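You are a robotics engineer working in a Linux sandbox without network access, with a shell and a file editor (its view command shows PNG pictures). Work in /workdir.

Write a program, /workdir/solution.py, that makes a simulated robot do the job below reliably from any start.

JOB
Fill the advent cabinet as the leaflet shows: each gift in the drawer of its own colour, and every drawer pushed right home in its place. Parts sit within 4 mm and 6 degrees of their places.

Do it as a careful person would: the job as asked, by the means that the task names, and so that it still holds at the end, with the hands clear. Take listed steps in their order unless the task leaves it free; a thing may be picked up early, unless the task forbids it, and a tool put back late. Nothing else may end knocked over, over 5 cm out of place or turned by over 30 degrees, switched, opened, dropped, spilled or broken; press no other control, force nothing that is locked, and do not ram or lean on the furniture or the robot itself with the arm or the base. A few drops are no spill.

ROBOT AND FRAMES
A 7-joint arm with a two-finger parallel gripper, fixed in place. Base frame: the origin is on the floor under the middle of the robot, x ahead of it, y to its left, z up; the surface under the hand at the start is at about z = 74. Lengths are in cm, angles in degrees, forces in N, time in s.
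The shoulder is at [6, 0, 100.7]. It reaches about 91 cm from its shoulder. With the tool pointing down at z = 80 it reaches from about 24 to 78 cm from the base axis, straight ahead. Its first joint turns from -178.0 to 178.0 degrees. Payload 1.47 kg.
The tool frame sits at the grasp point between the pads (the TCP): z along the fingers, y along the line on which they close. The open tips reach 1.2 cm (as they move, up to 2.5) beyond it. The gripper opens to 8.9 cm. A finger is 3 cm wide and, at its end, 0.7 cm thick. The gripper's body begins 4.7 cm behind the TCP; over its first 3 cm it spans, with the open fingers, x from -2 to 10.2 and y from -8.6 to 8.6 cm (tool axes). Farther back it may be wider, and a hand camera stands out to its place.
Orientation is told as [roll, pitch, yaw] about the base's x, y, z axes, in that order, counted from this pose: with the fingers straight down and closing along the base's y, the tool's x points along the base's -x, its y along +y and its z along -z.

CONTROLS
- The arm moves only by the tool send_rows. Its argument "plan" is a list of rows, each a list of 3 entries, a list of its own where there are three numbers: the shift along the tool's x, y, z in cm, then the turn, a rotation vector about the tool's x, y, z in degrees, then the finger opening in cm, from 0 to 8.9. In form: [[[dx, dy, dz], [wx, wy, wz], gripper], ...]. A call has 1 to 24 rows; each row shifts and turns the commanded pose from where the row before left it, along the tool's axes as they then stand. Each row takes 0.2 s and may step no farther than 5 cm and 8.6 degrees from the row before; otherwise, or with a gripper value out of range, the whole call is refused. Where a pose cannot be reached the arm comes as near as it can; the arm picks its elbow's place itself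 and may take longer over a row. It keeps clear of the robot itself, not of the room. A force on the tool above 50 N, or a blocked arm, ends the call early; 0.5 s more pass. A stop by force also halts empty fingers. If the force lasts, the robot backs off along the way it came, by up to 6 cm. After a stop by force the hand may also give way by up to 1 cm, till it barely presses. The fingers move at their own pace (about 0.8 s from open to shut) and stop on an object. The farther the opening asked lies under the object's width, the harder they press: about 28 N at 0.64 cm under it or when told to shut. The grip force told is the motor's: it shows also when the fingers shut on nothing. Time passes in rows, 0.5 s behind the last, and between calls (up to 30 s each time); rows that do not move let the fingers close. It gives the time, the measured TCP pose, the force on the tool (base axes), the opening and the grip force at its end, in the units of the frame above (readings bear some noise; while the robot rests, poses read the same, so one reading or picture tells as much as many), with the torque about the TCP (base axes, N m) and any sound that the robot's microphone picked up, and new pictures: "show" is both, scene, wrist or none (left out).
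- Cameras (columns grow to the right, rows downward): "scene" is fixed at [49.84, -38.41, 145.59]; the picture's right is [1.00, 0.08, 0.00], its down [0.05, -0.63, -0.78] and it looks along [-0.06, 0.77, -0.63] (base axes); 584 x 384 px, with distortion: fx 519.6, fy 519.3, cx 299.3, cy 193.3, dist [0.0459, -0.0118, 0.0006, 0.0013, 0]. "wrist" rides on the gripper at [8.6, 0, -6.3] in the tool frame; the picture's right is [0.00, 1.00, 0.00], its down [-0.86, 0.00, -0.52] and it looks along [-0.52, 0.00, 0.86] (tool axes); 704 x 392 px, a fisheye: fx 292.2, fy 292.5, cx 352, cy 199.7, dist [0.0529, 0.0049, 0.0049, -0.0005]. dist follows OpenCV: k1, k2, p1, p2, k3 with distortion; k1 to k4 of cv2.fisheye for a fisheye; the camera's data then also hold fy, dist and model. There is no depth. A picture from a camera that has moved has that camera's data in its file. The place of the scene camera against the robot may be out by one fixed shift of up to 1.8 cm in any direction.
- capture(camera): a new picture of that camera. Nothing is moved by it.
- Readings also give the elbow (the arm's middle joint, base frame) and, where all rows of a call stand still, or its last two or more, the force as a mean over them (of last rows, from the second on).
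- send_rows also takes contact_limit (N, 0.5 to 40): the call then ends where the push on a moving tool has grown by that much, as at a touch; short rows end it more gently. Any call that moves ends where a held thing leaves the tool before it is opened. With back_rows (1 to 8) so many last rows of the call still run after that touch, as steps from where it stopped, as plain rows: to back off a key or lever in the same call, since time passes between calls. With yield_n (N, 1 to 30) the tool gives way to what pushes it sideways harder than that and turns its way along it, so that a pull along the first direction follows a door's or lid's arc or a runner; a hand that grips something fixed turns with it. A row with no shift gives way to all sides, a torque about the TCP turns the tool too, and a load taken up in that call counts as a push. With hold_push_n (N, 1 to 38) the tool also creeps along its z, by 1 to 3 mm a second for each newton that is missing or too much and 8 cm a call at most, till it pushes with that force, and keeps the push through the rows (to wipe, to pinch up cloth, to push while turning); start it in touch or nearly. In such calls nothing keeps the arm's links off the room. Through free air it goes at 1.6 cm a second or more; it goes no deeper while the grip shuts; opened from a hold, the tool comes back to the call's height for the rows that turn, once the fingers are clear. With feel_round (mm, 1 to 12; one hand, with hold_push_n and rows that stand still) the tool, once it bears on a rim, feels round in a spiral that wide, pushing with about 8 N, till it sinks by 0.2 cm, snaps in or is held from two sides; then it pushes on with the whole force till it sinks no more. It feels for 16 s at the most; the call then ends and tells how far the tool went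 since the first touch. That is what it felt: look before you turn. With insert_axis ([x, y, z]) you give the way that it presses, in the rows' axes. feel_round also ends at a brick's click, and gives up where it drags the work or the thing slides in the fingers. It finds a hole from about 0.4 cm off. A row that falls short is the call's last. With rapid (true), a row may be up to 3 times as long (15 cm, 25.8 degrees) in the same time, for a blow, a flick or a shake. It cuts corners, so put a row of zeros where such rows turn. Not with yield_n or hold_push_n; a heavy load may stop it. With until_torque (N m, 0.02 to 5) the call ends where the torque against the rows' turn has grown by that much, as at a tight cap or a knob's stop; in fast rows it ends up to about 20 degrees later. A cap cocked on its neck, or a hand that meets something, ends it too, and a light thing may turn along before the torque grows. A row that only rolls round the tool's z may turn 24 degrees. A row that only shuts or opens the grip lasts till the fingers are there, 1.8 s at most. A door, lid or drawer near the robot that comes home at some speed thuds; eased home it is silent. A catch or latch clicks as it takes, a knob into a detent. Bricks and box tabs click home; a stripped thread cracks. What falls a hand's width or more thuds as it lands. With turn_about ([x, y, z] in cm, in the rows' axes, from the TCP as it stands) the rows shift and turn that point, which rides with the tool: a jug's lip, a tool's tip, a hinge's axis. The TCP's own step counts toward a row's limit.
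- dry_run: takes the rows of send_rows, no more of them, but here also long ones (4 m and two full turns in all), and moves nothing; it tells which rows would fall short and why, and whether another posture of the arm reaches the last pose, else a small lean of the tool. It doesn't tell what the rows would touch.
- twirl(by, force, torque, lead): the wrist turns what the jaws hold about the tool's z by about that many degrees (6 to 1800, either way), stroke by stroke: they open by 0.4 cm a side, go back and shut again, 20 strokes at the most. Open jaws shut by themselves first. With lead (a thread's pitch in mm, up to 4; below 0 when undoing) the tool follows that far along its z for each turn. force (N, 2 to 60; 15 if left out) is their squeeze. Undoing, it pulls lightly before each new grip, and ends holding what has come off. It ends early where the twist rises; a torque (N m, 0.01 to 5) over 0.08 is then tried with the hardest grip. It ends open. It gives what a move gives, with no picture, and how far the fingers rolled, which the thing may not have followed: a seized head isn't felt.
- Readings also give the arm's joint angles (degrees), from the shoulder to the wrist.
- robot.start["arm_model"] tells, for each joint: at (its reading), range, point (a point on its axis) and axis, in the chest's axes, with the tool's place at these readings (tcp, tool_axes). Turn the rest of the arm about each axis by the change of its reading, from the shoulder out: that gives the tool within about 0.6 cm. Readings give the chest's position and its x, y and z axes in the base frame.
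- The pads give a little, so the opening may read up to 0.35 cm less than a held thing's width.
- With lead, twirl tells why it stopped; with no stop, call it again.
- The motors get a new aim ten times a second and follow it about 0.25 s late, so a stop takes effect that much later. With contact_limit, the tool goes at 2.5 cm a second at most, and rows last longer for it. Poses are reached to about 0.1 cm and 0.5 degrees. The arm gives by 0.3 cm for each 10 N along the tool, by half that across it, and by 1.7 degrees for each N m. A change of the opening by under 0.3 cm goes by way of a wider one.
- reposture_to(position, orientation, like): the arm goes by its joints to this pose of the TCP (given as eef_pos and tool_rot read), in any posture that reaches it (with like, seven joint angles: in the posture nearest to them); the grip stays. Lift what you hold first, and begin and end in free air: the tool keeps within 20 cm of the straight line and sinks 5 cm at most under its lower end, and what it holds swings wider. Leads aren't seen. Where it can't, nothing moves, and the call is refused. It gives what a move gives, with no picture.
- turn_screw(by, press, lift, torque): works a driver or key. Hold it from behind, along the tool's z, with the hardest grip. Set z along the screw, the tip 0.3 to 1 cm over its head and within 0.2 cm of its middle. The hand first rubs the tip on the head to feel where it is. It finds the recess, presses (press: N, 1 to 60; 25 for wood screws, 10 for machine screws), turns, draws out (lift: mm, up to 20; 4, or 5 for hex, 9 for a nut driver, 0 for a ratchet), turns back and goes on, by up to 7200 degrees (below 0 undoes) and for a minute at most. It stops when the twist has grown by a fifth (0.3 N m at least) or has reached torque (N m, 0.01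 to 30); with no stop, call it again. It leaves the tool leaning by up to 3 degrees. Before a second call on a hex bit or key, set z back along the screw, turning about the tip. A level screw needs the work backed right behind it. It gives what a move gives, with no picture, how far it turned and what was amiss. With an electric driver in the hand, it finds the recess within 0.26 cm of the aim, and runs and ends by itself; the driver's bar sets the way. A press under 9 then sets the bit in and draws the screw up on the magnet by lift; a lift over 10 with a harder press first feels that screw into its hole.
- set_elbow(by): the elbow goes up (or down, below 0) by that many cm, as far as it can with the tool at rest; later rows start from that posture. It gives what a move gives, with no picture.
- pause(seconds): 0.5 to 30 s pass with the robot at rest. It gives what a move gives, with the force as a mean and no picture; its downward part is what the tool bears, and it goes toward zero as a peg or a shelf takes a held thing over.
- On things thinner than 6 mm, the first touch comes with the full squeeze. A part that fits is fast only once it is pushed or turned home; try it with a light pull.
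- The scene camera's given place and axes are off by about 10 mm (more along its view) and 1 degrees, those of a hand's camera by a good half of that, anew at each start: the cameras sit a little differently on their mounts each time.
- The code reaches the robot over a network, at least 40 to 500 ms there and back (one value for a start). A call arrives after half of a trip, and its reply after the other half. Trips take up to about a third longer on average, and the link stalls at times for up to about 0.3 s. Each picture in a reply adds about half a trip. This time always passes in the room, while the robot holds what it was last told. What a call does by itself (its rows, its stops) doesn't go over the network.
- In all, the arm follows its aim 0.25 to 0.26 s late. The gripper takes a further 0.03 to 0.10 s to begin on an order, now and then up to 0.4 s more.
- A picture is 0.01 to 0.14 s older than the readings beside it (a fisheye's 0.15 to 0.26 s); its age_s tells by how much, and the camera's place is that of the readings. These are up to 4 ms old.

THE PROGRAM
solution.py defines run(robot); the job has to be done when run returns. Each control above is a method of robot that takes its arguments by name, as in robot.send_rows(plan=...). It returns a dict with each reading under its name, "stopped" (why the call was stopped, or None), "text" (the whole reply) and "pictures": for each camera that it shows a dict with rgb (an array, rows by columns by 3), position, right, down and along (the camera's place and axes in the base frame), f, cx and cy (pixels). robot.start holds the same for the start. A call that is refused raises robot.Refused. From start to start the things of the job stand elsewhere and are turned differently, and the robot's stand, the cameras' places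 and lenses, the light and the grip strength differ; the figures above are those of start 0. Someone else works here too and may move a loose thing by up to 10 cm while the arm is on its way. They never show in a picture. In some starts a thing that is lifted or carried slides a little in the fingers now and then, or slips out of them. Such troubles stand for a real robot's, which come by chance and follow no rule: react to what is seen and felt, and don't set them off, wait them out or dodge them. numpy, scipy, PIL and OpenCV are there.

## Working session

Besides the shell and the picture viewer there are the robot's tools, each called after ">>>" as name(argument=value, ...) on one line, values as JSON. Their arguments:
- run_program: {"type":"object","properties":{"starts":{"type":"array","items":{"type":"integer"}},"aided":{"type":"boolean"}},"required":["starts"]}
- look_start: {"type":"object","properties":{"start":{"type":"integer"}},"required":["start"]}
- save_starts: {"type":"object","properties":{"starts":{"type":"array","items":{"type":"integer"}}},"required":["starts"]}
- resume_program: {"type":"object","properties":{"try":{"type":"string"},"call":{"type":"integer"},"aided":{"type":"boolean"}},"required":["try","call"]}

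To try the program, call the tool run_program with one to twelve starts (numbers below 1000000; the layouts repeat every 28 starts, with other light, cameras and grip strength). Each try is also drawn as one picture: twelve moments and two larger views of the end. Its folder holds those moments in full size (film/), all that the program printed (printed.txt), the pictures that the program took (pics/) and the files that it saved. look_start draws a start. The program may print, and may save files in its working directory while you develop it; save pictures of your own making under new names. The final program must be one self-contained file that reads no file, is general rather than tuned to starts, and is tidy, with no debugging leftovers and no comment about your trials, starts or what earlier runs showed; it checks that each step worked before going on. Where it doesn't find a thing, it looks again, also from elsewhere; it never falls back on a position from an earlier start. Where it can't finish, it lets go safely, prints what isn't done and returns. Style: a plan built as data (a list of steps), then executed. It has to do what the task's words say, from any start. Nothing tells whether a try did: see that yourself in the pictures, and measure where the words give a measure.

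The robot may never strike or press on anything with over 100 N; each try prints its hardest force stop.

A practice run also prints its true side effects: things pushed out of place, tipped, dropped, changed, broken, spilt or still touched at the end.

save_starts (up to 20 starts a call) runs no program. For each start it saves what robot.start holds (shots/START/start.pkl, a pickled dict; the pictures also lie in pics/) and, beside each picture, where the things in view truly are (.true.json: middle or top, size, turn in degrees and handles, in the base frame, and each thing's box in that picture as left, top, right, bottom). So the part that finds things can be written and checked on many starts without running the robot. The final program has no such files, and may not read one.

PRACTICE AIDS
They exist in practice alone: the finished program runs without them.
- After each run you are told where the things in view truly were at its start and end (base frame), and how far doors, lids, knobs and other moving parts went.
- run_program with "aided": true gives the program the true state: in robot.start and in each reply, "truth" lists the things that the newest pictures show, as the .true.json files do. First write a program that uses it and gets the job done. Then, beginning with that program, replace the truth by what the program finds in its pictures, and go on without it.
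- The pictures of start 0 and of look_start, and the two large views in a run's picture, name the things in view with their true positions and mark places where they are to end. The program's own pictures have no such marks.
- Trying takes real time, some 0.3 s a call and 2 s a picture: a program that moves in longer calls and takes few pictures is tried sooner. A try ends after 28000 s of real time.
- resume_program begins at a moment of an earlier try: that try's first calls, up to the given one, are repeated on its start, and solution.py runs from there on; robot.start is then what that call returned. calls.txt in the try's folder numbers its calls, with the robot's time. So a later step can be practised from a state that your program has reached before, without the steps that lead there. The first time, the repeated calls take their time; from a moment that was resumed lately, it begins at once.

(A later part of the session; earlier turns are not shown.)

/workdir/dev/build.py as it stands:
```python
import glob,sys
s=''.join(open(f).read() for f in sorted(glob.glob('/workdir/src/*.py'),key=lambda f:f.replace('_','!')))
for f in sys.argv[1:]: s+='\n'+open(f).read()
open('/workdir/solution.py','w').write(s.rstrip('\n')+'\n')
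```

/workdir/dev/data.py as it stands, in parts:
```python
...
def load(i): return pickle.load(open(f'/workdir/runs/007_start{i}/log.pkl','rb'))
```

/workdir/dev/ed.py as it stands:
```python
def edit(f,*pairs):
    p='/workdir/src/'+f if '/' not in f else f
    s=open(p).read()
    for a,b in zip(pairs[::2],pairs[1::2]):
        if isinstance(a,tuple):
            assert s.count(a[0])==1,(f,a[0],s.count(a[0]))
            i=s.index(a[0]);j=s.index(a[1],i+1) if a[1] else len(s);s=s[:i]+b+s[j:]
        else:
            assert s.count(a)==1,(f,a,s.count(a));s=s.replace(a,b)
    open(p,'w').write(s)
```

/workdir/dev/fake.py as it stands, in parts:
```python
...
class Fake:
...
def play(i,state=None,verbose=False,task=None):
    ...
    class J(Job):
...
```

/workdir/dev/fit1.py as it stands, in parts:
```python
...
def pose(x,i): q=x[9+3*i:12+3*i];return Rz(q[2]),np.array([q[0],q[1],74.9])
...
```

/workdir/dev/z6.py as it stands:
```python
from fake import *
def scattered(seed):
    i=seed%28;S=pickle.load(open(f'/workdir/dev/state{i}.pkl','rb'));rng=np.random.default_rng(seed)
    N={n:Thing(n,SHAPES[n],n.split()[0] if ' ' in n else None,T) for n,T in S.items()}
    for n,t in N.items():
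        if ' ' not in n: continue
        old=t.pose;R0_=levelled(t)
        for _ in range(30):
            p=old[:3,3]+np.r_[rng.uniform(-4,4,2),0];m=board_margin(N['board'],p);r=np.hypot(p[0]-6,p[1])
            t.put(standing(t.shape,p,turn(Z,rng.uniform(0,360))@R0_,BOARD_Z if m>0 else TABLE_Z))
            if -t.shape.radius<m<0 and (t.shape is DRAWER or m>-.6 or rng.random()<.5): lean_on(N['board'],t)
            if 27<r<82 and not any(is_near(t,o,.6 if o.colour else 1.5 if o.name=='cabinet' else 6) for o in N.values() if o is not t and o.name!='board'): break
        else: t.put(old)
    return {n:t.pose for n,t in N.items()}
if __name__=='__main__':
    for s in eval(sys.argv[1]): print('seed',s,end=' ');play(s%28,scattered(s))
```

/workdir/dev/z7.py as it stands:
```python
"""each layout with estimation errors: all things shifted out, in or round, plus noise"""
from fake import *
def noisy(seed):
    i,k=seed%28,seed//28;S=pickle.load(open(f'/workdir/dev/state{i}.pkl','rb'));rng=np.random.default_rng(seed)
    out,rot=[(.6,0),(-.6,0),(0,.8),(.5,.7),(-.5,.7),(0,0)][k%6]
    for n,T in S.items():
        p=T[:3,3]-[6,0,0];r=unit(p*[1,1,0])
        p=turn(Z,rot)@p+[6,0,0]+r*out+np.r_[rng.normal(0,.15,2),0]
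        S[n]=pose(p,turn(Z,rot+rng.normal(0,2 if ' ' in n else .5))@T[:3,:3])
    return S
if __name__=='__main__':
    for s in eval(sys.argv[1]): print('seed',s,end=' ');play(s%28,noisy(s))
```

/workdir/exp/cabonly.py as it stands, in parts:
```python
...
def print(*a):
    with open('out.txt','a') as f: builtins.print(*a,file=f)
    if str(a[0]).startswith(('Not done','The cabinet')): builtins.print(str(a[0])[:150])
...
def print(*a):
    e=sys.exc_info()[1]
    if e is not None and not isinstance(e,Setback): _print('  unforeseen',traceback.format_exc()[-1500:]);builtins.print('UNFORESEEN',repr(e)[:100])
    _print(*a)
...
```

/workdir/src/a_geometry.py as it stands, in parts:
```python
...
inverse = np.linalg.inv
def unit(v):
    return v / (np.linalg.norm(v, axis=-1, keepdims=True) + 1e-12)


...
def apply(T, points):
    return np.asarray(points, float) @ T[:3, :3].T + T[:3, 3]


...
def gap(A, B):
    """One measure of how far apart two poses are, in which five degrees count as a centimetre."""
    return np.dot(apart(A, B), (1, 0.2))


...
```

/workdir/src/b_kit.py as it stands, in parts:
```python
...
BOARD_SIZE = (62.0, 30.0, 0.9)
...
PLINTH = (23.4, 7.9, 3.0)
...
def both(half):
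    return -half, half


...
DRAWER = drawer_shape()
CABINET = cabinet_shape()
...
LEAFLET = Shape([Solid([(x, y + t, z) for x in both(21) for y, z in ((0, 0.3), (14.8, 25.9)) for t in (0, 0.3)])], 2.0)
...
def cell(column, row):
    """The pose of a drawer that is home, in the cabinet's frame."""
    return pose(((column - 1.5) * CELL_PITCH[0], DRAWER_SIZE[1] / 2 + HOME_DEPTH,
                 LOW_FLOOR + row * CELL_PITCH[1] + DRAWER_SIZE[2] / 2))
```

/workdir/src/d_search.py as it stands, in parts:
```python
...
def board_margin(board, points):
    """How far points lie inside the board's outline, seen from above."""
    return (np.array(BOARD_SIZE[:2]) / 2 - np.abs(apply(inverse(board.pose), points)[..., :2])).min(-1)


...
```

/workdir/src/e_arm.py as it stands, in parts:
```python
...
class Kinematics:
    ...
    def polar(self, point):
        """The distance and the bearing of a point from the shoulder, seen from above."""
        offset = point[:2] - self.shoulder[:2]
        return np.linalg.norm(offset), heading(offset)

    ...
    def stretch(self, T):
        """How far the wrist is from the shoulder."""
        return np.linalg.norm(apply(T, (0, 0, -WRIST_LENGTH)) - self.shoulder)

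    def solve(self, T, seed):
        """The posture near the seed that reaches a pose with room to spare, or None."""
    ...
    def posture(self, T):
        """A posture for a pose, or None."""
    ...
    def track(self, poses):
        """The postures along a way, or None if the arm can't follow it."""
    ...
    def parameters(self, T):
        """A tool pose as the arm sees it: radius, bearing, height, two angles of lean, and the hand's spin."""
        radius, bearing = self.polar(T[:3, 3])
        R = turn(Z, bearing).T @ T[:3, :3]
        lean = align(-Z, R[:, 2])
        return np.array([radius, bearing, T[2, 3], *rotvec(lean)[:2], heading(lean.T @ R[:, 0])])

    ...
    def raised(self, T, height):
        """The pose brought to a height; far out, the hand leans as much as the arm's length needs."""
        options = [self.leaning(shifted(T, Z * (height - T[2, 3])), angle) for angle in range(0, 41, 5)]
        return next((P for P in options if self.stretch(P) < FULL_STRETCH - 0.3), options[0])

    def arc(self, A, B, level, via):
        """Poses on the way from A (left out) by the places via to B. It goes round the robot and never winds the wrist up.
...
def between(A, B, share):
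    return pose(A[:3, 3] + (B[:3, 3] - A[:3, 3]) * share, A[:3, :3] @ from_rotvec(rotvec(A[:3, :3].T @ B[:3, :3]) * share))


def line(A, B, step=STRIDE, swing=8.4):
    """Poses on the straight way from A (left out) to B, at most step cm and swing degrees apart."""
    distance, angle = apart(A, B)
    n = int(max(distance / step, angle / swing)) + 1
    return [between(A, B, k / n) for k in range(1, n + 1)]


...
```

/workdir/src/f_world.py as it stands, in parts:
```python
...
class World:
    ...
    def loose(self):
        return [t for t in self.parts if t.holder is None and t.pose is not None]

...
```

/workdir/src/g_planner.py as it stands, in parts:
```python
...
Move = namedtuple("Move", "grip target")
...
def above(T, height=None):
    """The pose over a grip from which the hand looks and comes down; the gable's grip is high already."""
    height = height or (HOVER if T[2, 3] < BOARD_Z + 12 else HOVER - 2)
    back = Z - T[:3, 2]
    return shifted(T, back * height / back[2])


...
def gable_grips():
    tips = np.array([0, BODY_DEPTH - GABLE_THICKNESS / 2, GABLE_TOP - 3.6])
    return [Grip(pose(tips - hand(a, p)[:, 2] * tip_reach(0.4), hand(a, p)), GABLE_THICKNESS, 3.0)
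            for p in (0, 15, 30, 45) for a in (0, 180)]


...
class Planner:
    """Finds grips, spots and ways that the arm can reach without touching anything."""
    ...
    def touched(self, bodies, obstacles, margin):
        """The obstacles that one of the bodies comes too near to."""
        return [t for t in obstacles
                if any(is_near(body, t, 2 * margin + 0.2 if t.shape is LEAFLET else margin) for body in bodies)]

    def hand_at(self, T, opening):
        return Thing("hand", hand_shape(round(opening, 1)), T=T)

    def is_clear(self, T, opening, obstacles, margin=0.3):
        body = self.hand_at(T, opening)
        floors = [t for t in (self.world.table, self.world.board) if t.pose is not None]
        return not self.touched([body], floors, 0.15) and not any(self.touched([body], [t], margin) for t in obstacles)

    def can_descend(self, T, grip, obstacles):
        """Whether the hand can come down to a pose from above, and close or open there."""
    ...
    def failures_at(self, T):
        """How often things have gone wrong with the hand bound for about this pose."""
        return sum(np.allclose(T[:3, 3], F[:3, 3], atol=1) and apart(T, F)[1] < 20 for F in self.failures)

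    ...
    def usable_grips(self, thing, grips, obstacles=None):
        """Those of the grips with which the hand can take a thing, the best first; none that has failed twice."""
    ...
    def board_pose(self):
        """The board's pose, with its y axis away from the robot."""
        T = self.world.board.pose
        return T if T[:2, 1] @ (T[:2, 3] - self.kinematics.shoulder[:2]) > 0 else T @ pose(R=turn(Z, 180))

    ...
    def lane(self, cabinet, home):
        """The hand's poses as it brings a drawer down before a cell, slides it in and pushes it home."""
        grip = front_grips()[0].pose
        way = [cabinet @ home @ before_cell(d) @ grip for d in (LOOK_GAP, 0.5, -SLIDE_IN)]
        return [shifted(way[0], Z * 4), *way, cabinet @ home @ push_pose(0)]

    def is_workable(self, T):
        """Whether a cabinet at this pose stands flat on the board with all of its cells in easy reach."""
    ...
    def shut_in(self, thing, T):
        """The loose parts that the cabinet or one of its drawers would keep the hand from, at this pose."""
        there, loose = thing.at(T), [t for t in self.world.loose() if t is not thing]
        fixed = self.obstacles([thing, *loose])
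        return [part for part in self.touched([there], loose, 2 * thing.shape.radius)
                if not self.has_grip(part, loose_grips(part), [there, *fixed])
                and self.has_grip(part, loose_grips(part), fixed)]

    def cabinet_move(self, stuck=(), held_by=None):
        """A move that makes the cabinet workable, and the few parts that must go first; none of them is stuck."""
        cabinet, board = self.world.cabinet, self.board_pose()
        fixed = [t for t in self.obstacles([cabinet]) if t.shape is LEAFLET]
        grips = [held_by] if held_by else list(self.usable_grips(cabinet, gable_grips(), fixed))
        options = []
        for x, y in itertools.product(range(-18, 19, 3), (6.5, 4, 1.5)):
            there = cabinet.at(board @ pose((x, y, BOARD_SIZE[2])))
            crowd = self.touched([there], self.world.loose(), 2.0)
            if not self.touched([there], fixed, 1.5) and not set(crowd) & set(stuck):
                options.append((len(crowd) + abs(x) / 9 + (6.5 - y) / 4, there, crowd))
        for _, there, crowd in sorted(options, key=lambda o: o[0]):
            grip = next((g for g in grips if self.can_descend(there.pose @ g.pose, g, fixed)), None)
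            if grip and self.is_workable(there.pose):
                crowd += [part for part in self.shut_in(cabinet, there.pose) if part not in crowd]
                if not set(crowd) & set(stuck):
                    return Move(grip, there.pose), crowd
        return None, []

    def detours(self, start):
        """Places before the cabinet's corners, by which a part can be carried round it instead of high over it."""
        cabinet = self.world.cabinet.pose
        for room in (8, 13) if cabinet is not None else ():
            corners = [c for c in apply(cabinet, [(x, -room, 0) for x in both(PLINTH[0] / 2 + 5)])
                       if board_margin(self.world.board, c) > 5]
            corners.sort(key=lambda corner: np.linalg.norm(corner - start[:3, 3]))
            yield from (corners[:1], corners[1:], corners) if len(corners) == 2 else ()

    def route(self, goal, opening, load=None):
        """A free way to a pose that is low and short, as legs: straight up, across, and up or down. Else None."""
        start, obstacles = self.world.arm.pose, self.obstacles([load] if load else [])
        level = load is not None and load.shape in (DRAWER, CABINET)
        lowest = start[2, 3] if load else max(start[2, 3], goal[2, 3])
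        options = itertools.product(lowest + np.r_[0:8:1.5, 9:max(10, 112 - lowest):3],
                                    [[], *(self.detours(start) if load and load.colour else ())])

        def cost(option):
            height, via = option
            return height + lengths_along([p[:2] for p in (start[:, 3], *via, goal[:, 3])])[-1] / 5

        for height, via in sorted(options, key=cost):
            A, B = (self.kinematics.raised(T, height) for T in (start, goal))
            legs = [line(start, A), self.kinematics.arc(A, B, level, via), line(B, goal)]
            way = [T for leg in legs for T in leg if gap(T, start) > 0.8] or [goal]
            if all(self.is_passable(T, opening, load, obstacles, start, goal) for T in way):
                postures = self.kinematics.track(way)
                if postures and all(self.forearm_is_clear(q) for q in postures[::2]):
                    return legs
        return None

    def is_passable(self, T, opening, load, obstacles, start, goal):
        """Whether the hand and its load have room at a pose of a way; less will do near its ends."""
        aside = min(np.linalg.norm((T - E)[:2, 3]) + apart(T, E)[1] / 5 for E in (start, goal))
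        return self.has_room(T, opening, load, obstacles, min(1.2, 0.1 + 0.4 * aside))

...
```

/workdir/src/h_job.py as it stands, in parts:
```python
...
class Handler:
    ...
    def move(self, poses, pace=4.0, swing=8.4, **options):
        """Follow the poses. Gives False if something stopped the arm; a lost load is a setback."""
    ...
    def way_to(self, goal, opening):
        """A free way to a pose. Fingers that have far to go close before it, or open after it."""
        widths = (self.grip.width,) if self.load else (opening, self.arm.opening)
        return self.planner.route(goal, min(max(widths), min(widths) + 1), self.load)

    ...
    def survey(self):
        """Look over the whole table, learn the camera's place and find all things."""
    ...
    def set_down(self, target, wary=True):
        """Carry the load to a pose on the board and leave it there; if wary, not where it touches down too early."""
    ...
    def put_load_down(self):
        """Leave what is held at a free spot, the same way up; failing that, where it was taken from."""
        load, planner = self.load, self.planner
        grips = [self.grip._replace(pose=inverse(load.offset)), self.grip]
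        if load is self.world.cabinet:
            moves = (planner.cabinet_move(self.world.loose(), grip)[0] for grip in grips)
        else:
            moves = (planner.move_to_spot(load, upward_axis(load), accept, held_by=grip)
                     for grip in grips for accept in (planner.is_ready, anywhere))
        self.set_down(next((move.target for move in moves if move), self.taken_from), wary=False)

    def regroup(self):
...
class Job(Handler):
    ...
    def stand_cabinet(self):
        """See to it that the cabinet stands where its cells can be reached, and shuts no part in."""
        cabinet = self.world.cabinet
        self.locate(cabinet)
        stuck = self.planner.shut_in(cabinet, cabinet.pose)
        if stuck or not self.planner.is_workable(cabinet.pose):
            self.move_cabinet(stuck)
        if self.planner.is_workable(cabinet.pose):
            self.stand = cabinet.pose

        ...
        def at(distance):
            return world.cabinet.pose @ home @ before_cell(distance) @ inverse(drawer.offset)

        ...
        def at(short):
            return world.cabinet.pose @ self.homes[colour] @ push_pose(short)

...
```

```bash
cd /workdir/dev; pkill -f z7.py; cat > rt.py <<'EOF'
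"""why a route fails"""
from z7 import *
import z6,lib,os
orig=lib.Planner.route
def route(self,goal,opening,load=None):
    r=orig(self,goal,opening,load)
    if r is None and 'take_way' in [f.name for f in traceback.extract_stack()[-4:]]:
        start, obstacles = self.world.arm.pose, self.obstacles([load] if load else [])
        K=self.kinematics
        print('start',K.parameters(start).round(),K.posture(start),'%.2f'%K.stretch(start),'goal',K.parameters(goal).round(),K.posture(goal),load and load.name)
        for h in max(start[2,3],0 if load else goal[2,3])+np.array([0,3,6,9]):
                A, B = (K.raised(T, h) for T in (start, goal))
                legs = [line(start, A), K.arc(A, B, load is not None and load.shape in (DRAWER,CABINET), []), line(B, goal)]
                way = [T for leg in legs for T in leg if gap(T, start) > 0.8] or [goal]
                ps=''.join('.' if self.is_passable(T, opening, load, obstacles, start, goal) else 'x' for T in way)
                hit={t.name for T,c in zip(way,ps) if c=='x' for t in self.touched([self.hand_at(T,opening)]+([load.at(T@load.offset)] if load else []),[*obstacles,self.world.board],1.2)}
                q=K.posture(way[0]);s='';last=None
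                for T in way:
                    q2=K.solve(T,q) if q is not None else None
                    s+='.' if q2 is not None else 'x'
                    if q2 is not None: q=q2
                    elif last is None: last=(q.round().astype(int).tolist() if q is not None else None,K.parameters(T).round().astype(int).tolist(),round(K.stretch(T),1))
                print(round(h),ps,hit,s,last)
        sys.stdout.flush();os._exit(0)
    return r
lib.Planner.route=route
s=int(sys.argv[1]);play(s%28,(z6.scattered if len(sys.argv)>2 else noisy)(s))
EOF
for s in 8 64 35 77; do OMP_NUM_THREADS=1 timeout 100 python -u rt.py $s | cut -c1-220; done
cat > /tmp/d7.py <<'EOF'
import sys; sys.path.insert(0,'/workdir/dev')
from z7 import *
def task(J,picks,R):
    J.survey();P=J.planner;w=J.world;c=w.cabinet;stuck=P.shut_in(c,c.pose)
    print('workable',P.is_workable(c.pose),'stuck',[t.name for t in stuck],'grips',len(list(P.usable_grips(c,gable_grips(),[w.leaflet]))),'board',np.round(J.kinematics.polar(w.board.place)),'cab',apply(inverse(P.board_pose()),c.place),P.cabinet_move(stuck)[0] is not None)
    B=P.board_pose();K=P.kinematics;grips=list(P.usable_grips(c,gable_grips(),[w.leaflet]))
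    for y in (6.5,4,1.5):
        row=[]
        for x in range(-18,19,3):
            T=B@pose((x,y,BOARD_SIZE[2]));th=c.at(T);lanes=[P.lane(T,cell(a,b)) for a in (0,3) for b in (0,1)]
            row.append(''.join(k for k,v in dict(L=P.touched([th],[w.leaflet],1.5),c=set(P.touched([th],w.loose(),2))&set(stuck),d=not any(P.can_descend(T@g.pose,g,[w.leaflet]) for g in grips),p=abs(K.parameters(lanes[0][1])[5]+K.parameters(lanes[3][1])[5])>=110,t=not all(K.track(l) for l in lanes),l=not all(P.is_clear(l[-1],6,[w.leaflet]) for l in lanes),s=stuck and set(P.shut_in(c,T))&set(stuck)).items() if v) or '.')
        print(y,' '.join('%-4s'%r for r in row))
for s in eval(sys.argv[1]): print('seed',s);play(s%28,noisy(s),task=task)
EOF
OMP_NUM_THREADS=1 timeout 300 python -u /tmp/d7.py '[77,97,23]'
```

```text
start [71. 40. 92. -1. -4. 36.] [ 40.01  51.99  -0.    47.65  -1.05  76.72 -35.42] 70.86 goal [ 64.  36.  93.  -5.  -1. -82.] [37.72 36.31 -0.03 72.46 -5.09 70.74 85.03] cabinet
92 .xxxxxxxxxxxxxx... {'leaflet', 'board'} .................. None
95 .........xxxxxxxx... {'leaflet'} .................... None
98 .........xxxx......... {'leaflet'} ...................... None
101 ..........xxx........... {'leaflet'} ........................ None
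start [70. 41. 92. -1. -4. 36.] [ 41.08  51.11  -0.    49.19  -1.07  76.05 -35.85] 70.67 goal [ 64.  37.  93.  -5.  -1. -82.] [38.55 35.46 -0.03 73.83 -5.08 70.24 85.14] cabinet
92 .xxxxxxxxxxxxxx... {'leaflet', 'board'} .................. None
95 .........xxxxxxxx... {'leaflet'} .................... None
98 ..........xxx......... {'leaflet'} ...................... None
101 ..........xxx........... {'leaflet'} ........................ None
start [ 38.  20.  87.   0.   0. -73.] [ 20.23  -8.31   0.   142.61  -0.    45.7   72.88] 40.13 goal [ 33.  17.  85.  10. -28.  20.] [ 25.71 -26.48  -2.96 173.    54.68   7.3  -67.54] None
87 ................. set() ...............xx ([20, -32, -2, 173, 33, 15, -44], [33, 17, 87, 10, -28, 20], np.float64(23.5))
90 .................... set() ..................xx ([17, -41, -2, 173, 27, 22, -45], [33, 17, 88, 10, -28, 20], np.float64(23.6))
93 ...................... set() ....................xx ([16, -41, -1, 173, 27, 23, -45], [33, 17, 88, 10, -28, 20], np.float64(23.7))
96 ........................ set() ......................xx ([16, -41, -1, 173, 27, 23, -45], [33, 17, 88, 10, -28, 20], np.float64(23.7))
seed 77
workable True stuck ['pink gift', 'purple gift'] grips 7 board [52. 59.] cab [-0.17  6.4   0.9 ] False
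6.5 c    cs   s    s    s    s    s    cs   cs   cs   cs   cs   cs  
4 cs   cts  cs   cs   cs   cs   cs   cs   cs   cs   cs   cs   cs  
1.5 cts  cts  cs   cs   cs   cs   cs   cs   cs   s    s    s    s   
seed 97
workable True stuck ['purple drawer', 'green gift'] grips 6 board [58. 23.] cab [0.37 6.13 0.9 ] False
6.5 cs   cs   cs   cs   cs   cs   cs   cs   cs   cs   cs   cs   cs  
4 cs   cs   cs   cs   cs   cs   cs   cs   cs   cs   cs   cs   cs  
1.5 cs   cs   cs   cs   cs   cs   cs   cs   cs   cs   cs   cs   cs  
seed 23
workable False stuck ['green gift'] grips 3 board [62. 56.] cab [8.37 7.84 0.82] True
6.5 ds   ds   ds   ds   ds   ds   ds   ds   ds   ds   ds   ds   ds  
4 ds   ds   ds   ds   ds   ds   ds   ds   ds   ds   ds   ds   d   
1.5 ds   ds   ds   ds   ds   ds   ds   s    s    s    s    s    .   
```

```bash
cd /workdir/dev; cat > /tmp/e1.py <<'EOF'
import sys; sys.path.insert(0,'/workdir/dev')
from ed import edit
edit('g_planner.py',
('''    def cabinet_move(self, stuck=(), held_by=None):''','''    def route(self'''),
'''    def cabinet_move(self, stuck=(), held_by=None):
        """A move that makes the cabinet workable and frees the stuck parts; and the few parts that must go first."""
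        cabinet, board = self.world.cabinet, self.board_pose()
        fixed = [t for t in self.obstacles([cabinet]) if t.shape is LEAFLET]
        grips = [held_by] if held_by else list(self.usable_grips(cabinet, gable_grips(), fixed))
        staying, options = [*stuck, *self.shut_in(cabinet, cabinet.pose)], []
        for x, y in itertools.product(range(-18, 19, 3), (7.2, 6.5, 4, 1.5)):
            there = cabinet.at(board @ pose((x, y, BOARD_SIZE[2])))
            crowd = [part for part in self.touched([there], self.world.loose(), 2.0) if part not in staying]
            if not self.touched([there], fixed, 1.5) and not self.touched([there], staying, 1.0):
                failures = sum(self.failures_at(there.pose @ grip.pose) for grip in grips)
                options.append((len(crowd) + abs(x) / 9 + (6.5 - y) / 4 + 3 * (y > 7) + failures, there, crowd))
        for _, there, crowd in sorted(options, key=lambda o: o[0]):
            grip = next((g for g in grips if self.can_descend(there.pose @ g.pose, g, fixed)), None)
            if grip and self.is_workable(there.pose):
                shut_in = self.shut_in(cabinet, there.pose)
                if not set(shut_in) & set(stuck):
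                    return Move(grip, there.pose), crowd + [part for part in shut_in if part not in crowd + staying]
        return None, []

    def detours(self, start, goal, load):
        """Places by which a load can go round a tall thing: the cabinet round the leaflet, a part round the cabinet."""
        cabinet, leaflet = self.world.cabinet, self.world.leaflet
        if load is cabinet:
            middle = between(start, goal, 0.5)[:3, 3]
            for room in (3, 6, 10) if leaflet.pose is not None else ():
                yield [middle + room * unit((middle - leaflet.place) * (X + Y))]
        elif load and cabinet.pose is not None:
            for room in (8, 13):
                corners = [c for c in apply(cabinet.pose, [(x, -room, 0) for x in both(PLINTH[0] / 2 + 5)])
                           if board_margin(self.world.board, c) > 5]
                corners.sort(key=lambda corner: np.linalg.norm(corner - start[:3, 3]))
                yield from (corners[:1], corners[1:], corners) if len(corners) == 2 else ()

''',
'''        options = itertools.product(lowest + np.r_[0:8:1.5, 9:max(10, 112 - lowest):3],
                                    [[], *(self.detours(start) if load and load.colour else ())])
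''','''        options = itertools.product(lowest + np.r_[0:8:1.5, 9:max(10, 112 - lowest):3],
                                    [[], *self.detours(start, goal, load)])
''')
edit('h_job.py',
'''        self.set_down(next((move.target for move in moves if move), self.taken_from), wary=False)
''','''        targets = (move.target for move in moves if move and self.way_to(above(move.target @ grips[0].pose), None))
        self.set_down(next(targets, self.taken_from), wary=False)
''',
'''        """See to it that the cabinet stands where its cells can be reached, and shuts no part in."""
''','''        """See to it that the cabinet stands where its cells can be reached and, if it can, shuts no part in."""
''',
'''        if stuck or not self.planner.is_workable(cabinet.pose):
''','''        while stuck and self.planner.cabinet_move(stuck)[0] is None:
            stuck.pop()
        if stuck or not self.planner.is_workable(cabinet.pose):
''')
EOF
python /tmp/e1.py; (OMP_NUM_THREADS=1 timeout 300 python -u z7.py '[8,64,92,23]' > /tmp/f1.txt 2>&1 &) ; OMP_NUM_THREADS=1 timeout 300 python -u z7.py '[77,97]' | cut -c1-260; sleep 20; cut -c1-260 /tmp/f1.txt; cat x1.py; sed -n 95,166p ../src/b_kit.py; grep -n "def lean_on" -A22 ../src/*.py | cut -d- -f3-; grep -n "def upward_axis" -A22 ../src/*.py | cut -d- -f3-
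```

```text
seed 77 21 The cabinet is filled. | t 904 calls 442 pics 85 rep 1 cpu 30 H [836, 156, 72, 0, 194] short 0 [] extra 10 {}
seed 97 13 The cabinet is filled. | t 1016 calls 482 pics 86 rep 1 cpu 35 H [1050, 218, 0, 17, 247] short 0 [] extra 14 {}
seed 8 8 The cabinet is filled. | t 909 calls 434 pics 81 rep 1 cpu 13 H [824, 284, 0, 0, 156] short 0 [] extra 9 {}
seed 64 8 The cabinet is filled. | t 910 calls 435 pics 81 rep 2 cpu 12 H [824, 279, 0, 0, 156] short 0 [] extra 9 {}
seed 92 8 The cabinet is filled. | t 922 calls 443 pics 82 rep 1 cpu 13 H [863, 280, 0, 0, 156] short 0 [] extra 10 {}
seed 23 23 The cabinet is filled. | t 934 calls 442 pics 86 rep 1 cpu 34 H [921, 158, 120, 6, 279] short 0 [] extra 9 {'there is no spot for the cabinet': 1}
from fake import *
import lib
ONLY=None
def task_for(i,cases):
    def task(j,picks,R):
        w=j.world;j.survey()
        try: j.stand_cabinet()
        except Setback as e: print('cab',e)
        snap={t:t.pose.copy() for t in w.things};T0,q0=R.T.copy(),R.q.copy()
        rng=np.random.default_rng(i);out=[]
        for n in range(cases):
            for t,T in snap.items(): t.put(T.copy())
            j.load=None;j.planner.failures.clear();R.T,R.q=T0.copy(),q0.copy();j.arm.set_grip(8.9)
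            c=['red','green','yellow','blue'][(n+i)%4];part=w.drawers[c] if n%5==4 else w.gifts[c]
            up=[-Z,Y,-Z,-Y][rng.integers(4)] if part.shape is not DRAWER else [-Z,X,-Y,-X][rng.integers(4)]
            for _ in range(200):
                p=apply(w.board.pose,(rng.uniform(-26,26),rng.uniform(-12,12),0))
                part.put(standing(part.shape,p,turn(Z,rng.uniform(0,360))@align(up,Z),BOARD_Z))
                if 30<j.kinematics.polar(p)[0]<70 and not j.planner.touched([part],j.planner.obstacles([part]),0.3): break
            if ONLY is not None:
                if n==ONLY[0]: return ONLY[1](j,part)
                continue
            del picks[:];t0=time.process_time();res='FAIL';errs=[]
            for k in range(3):
                try:
                    if k: j.regroup()
                    j.make_ready(part);res='ok%d'%k;break
                except Setback as e: errs.append(str(e)[-22:])
            out.append('%s%s:%s/%d/%d/%.0fs%s'%(c[0],'D' if part.shape is DRAWER else '',res,picks.count(part.name),len(picks),time.process_time()-t0,(' up%s %s %s'%(up.astype(int),np.round(j.kinematics.polar(p)),errs[:1])) if res!='ok0' else ''))
        print(i,' '.join(out),flush=True)
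    return task
if __name__=='__main__':
    for i in eval(sys.argv[1]): play(i,task=task_for(i,int(sys.argv[2])))

class Thing:
    """A shape at a pose. While it has a holder (a drawer, the cabinet or the hand), it moves along with that."""

    def __init__(self, name, shape, colour=None, T=None):
        self.name, self.shape, self.colour = name, shape, colour
        self.paint = "glossy pink" if (colour, shape) == ("pink", CUBE) else colour
        self.holder, self.offset, self.lost_at = None, T, []

    @property
    def pose(self):
        if self.holder is None:
            return self.offset
        return None if self.holder.pose is None else self.holder.pose @ self.offset

    @pose.setter
    def pose(self, T):
        self.offset = T if self.holder is None else inverse(self.holder.pose) @ T

    @property
    def place(self):
        return self.pose[:3, 3]

    @property
    def tilt(self):
        return angle_between(self.pose[:3, 2], Z)

    @property
    def bottom(self):
        return apply(self.pose, self.shape.corners)[:, 2].min()

    @property
    def is_base_up(self):
        return self.shape in (POT, CUBE) and self.tilt > 135

    @property
    def is_packed(self):
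        return getattr(self.holder, "shape", None) is DRAWER

    def at(self, T, holder=None):
        """A copy at another pose."""
        copy = Thing(self.name, self.shape, self.colour)
        copy.put(T, holder)
        return copy

    def put(self, T, holder=None):
        self.holder = holder
        self.pose = T

    def lose(self):
        """Mark the thing as missing, and add its place to those where it has been lost."""
        if self.pose is not None:
            self.lost_at.append(self.place)
        self.put(None)


def standing(shape, place, R, floor):
    """The pose in which a shape, turned by R, stands on a floor."""
    return pose((*place[:2], floor - (shape.corners @ R[2]).min()), R)


def seat(gift, x=0.0, y=0.0, yaw=0.0):
    """The pose of a gift that stands in a drawer, in the drawer's frame."""
    return standing(gift.shape, (x, y), turn(Z, yaw), DRAWER_FLOOR - DRAWER_SIZE[2] / 2)


def cell(column, row):
    """The pose of a drawer that is home, in the cabinet's frame."""
    return pose(((column - 1.5) * CELL_PITCH[0], DRAWER_SIZE[1] / 2 + HOME_DEPTH,
                 LOW_FLOOR + row * CELL_PITCH[1] + DRAWER_SIZE[2] / 2))


../src/d_search.py:108:def lean_on(board, part):
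    """Stand a part on the table where it is, tipped outward just enough to clear the board's edge."""
    margin = board_margin(board, part.place)
    inward = unit(np.array([board_margin(board, part.place + 0.1 * axis) - margin for axis in (X, Y, Z)]))
    R = levelled(part)
    # Seen along the edge, corners are complex numbers; a line through the edge must pass under all of them.
    corners = part.shape.corners @ R.T @ (inward + 1j * Z) * np.exp(1j * np.radians(np.arange(42)))[:, None]
    corners += margin - 1j * (corners.imag.min(1, keepdims=True) + BOARD_SIZE[2])
    gaps = np.multiply.outer(np.exp(-1j * np.radians(np.arange(0, 91, 2))), corners).imag.min(2).max(0)
    angle = np.flatnonzero(gaps < -0.03).max(initial=-1) + 1
    part.pose = standing(part.shape, part.place, turn(np.cross(inward, Z), angle) @ R, TABLE_Z)


Guess = namedtuple("Guess", "part leans doubt")


def ways_to_lie(part, place, board):
    """The poses in which a part may lie at a place: on the board, beside it, or leaning on its edge.

    Each comes with a doubt that is the greater the rarer such a pose is.
    """
    shape, margin = part.shape, board_margin(board, np.array([*place[:2], BOARD_Z]))
    floors = [z for z, possible in ((BOARD_Z, margin > -0.6), (TABLE_Z, margin < 0.6 - shape.high[0])) if possible]
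../src/d_search.py:95:def upward_axis(part):
    """The axis of a part that would point up if it lay level."""
    up = part.pose[2, :3]
    if part.shape in (REEL, POT) and abs(up[2]) < 0.7:
        return unit(up * (1, 1, 0))
    return np.eye(3)[np.abs(up).argmax()] * np.sign(up[np.abs(up).argmax()])


def levelled(part):
    """A part's axes as they would be if it lay level."""
    return align(part.pose[:3, :3] @ upward_axis(part), Z) @ part.pose[:3, :3]


def lean_on(board, part):
    """Stand a part on the table where it is, tipped outward just enough to clear the board's edge."""
    margin = board_margin(board, part.place)
    inward = unit(np.array([board_margin(board, part.place + 0.1 * axis) - margin for axis in (X, Y, Z)]))
    R = levelled(part)
    # Seen along the edge, corners are complex numbers; a line through the edge must pass under all of them.
    corners = part.shape.corners @ R.T @ (inward + 1j * Z) * np.exp(1j * np.radians(np.arange(42)))[:, None]
    corners += margin - 1j * (corners.imag.min(1, keepdims=True) + BOARD_SIZE[2])
    gaps = np.multiply.outer(np.exp(-1j * np.radians(np.arange(0, 91, 2))), corners).imag.min(2).max(0)
    angle = np.flatnonzero(gaps < -0.03).max(initial=-1) + 1
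```

```bash
cd /workdir && python dev/build.py && python dev/unused.py && wc -l src/*.py solution.py && ls runs | tail -8 && ls dev
```

```text
def run
2412
   178 src/a_geometry.py
    30 src/b2_hand.py
   166 src/b_kit.py
   315 src/c_vision.py
   251 src/d_search.py
   195 src/e_arm.py
   154 src/f_world.py
   403 src/g_planner.py
   719 src/h_job.py
  2411 solution.py
  4822 total
042_start156
042_start157
042_start158
042_start159
044_start128
044_start156
044_start16
044_start44
F.pkl
P.pkl
a.txt
a1.py
a2.py
a3.py
a4.py
a5.py
a6.py
a7.py
b.txt
base.py
build.py
cabpics.py
cal011.pkl
cal2.npy
cal2.pkl
col1.py
conf.py
data.py
dims.py
e1.py
ed.py
f1.txt
f2.txt
fake.py
fin.py
fit1.py
fit2.py
fit3.py
geo.py
jt.py
kin.py
lf.py
lf2.py
lib.py
mkres.py
mont.py
p1.py
parcels.pkl
plotc.py
pm.py
pm2.py
pr.sh
q2.py
q4.py
q5.py
q6.py
q7.py
rs.py
rt.py
samples.pkl
samples.py
sb.py
sc0.png
sc1.png
sc2.png
sg.py
show.py
sm.sh
state0.pkl
state1.pkl
state10.pkl
state11.pkl
state12.pkl
state13.pkl
state14.pkl
state15.pkl
state16.pkl
state17.pkl
state18.pkl
state19.pkl
state2.pkl
state20.pkl
state21.pkl
state22.pkl
state23.pkl
state24.pkl
state25.pkl
state26.pkl
state27.pkl
state3.pkl
state4.pkl
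state5.pkl
state6.pkl
state7.pkl
state8.pkl
state9.pkl
states.py
t.png
t1.py
t10.py
t11.py
t12.py
t13.py
t14.py
t15.py
t16.py
t17.py
t18.py
t19.py
t2.py
t20.py
t21.py
t22.py
t23.py
t3.py
t4.py
t5.py
t6.py
t7.py
t8.py
t9.py
tc.py
top.py
u1.py
u2.py
u3.py
u4.py
u5.py
u6.py
u7.py
u8.py
un.py
unused.py
v1.py
w1.py
w2.py
w3.py
w4.py
w5.py
w6.py
w7.py
w8.py
w9.py
wr0.png
wr1.png
wr2.png
x1.py
x2.py
x3.py
x4.py
y1.py
y2.py
y3.py
z1.py
z2.py
z3.py
z4.py
z5.py
z6.py
z7.py
```

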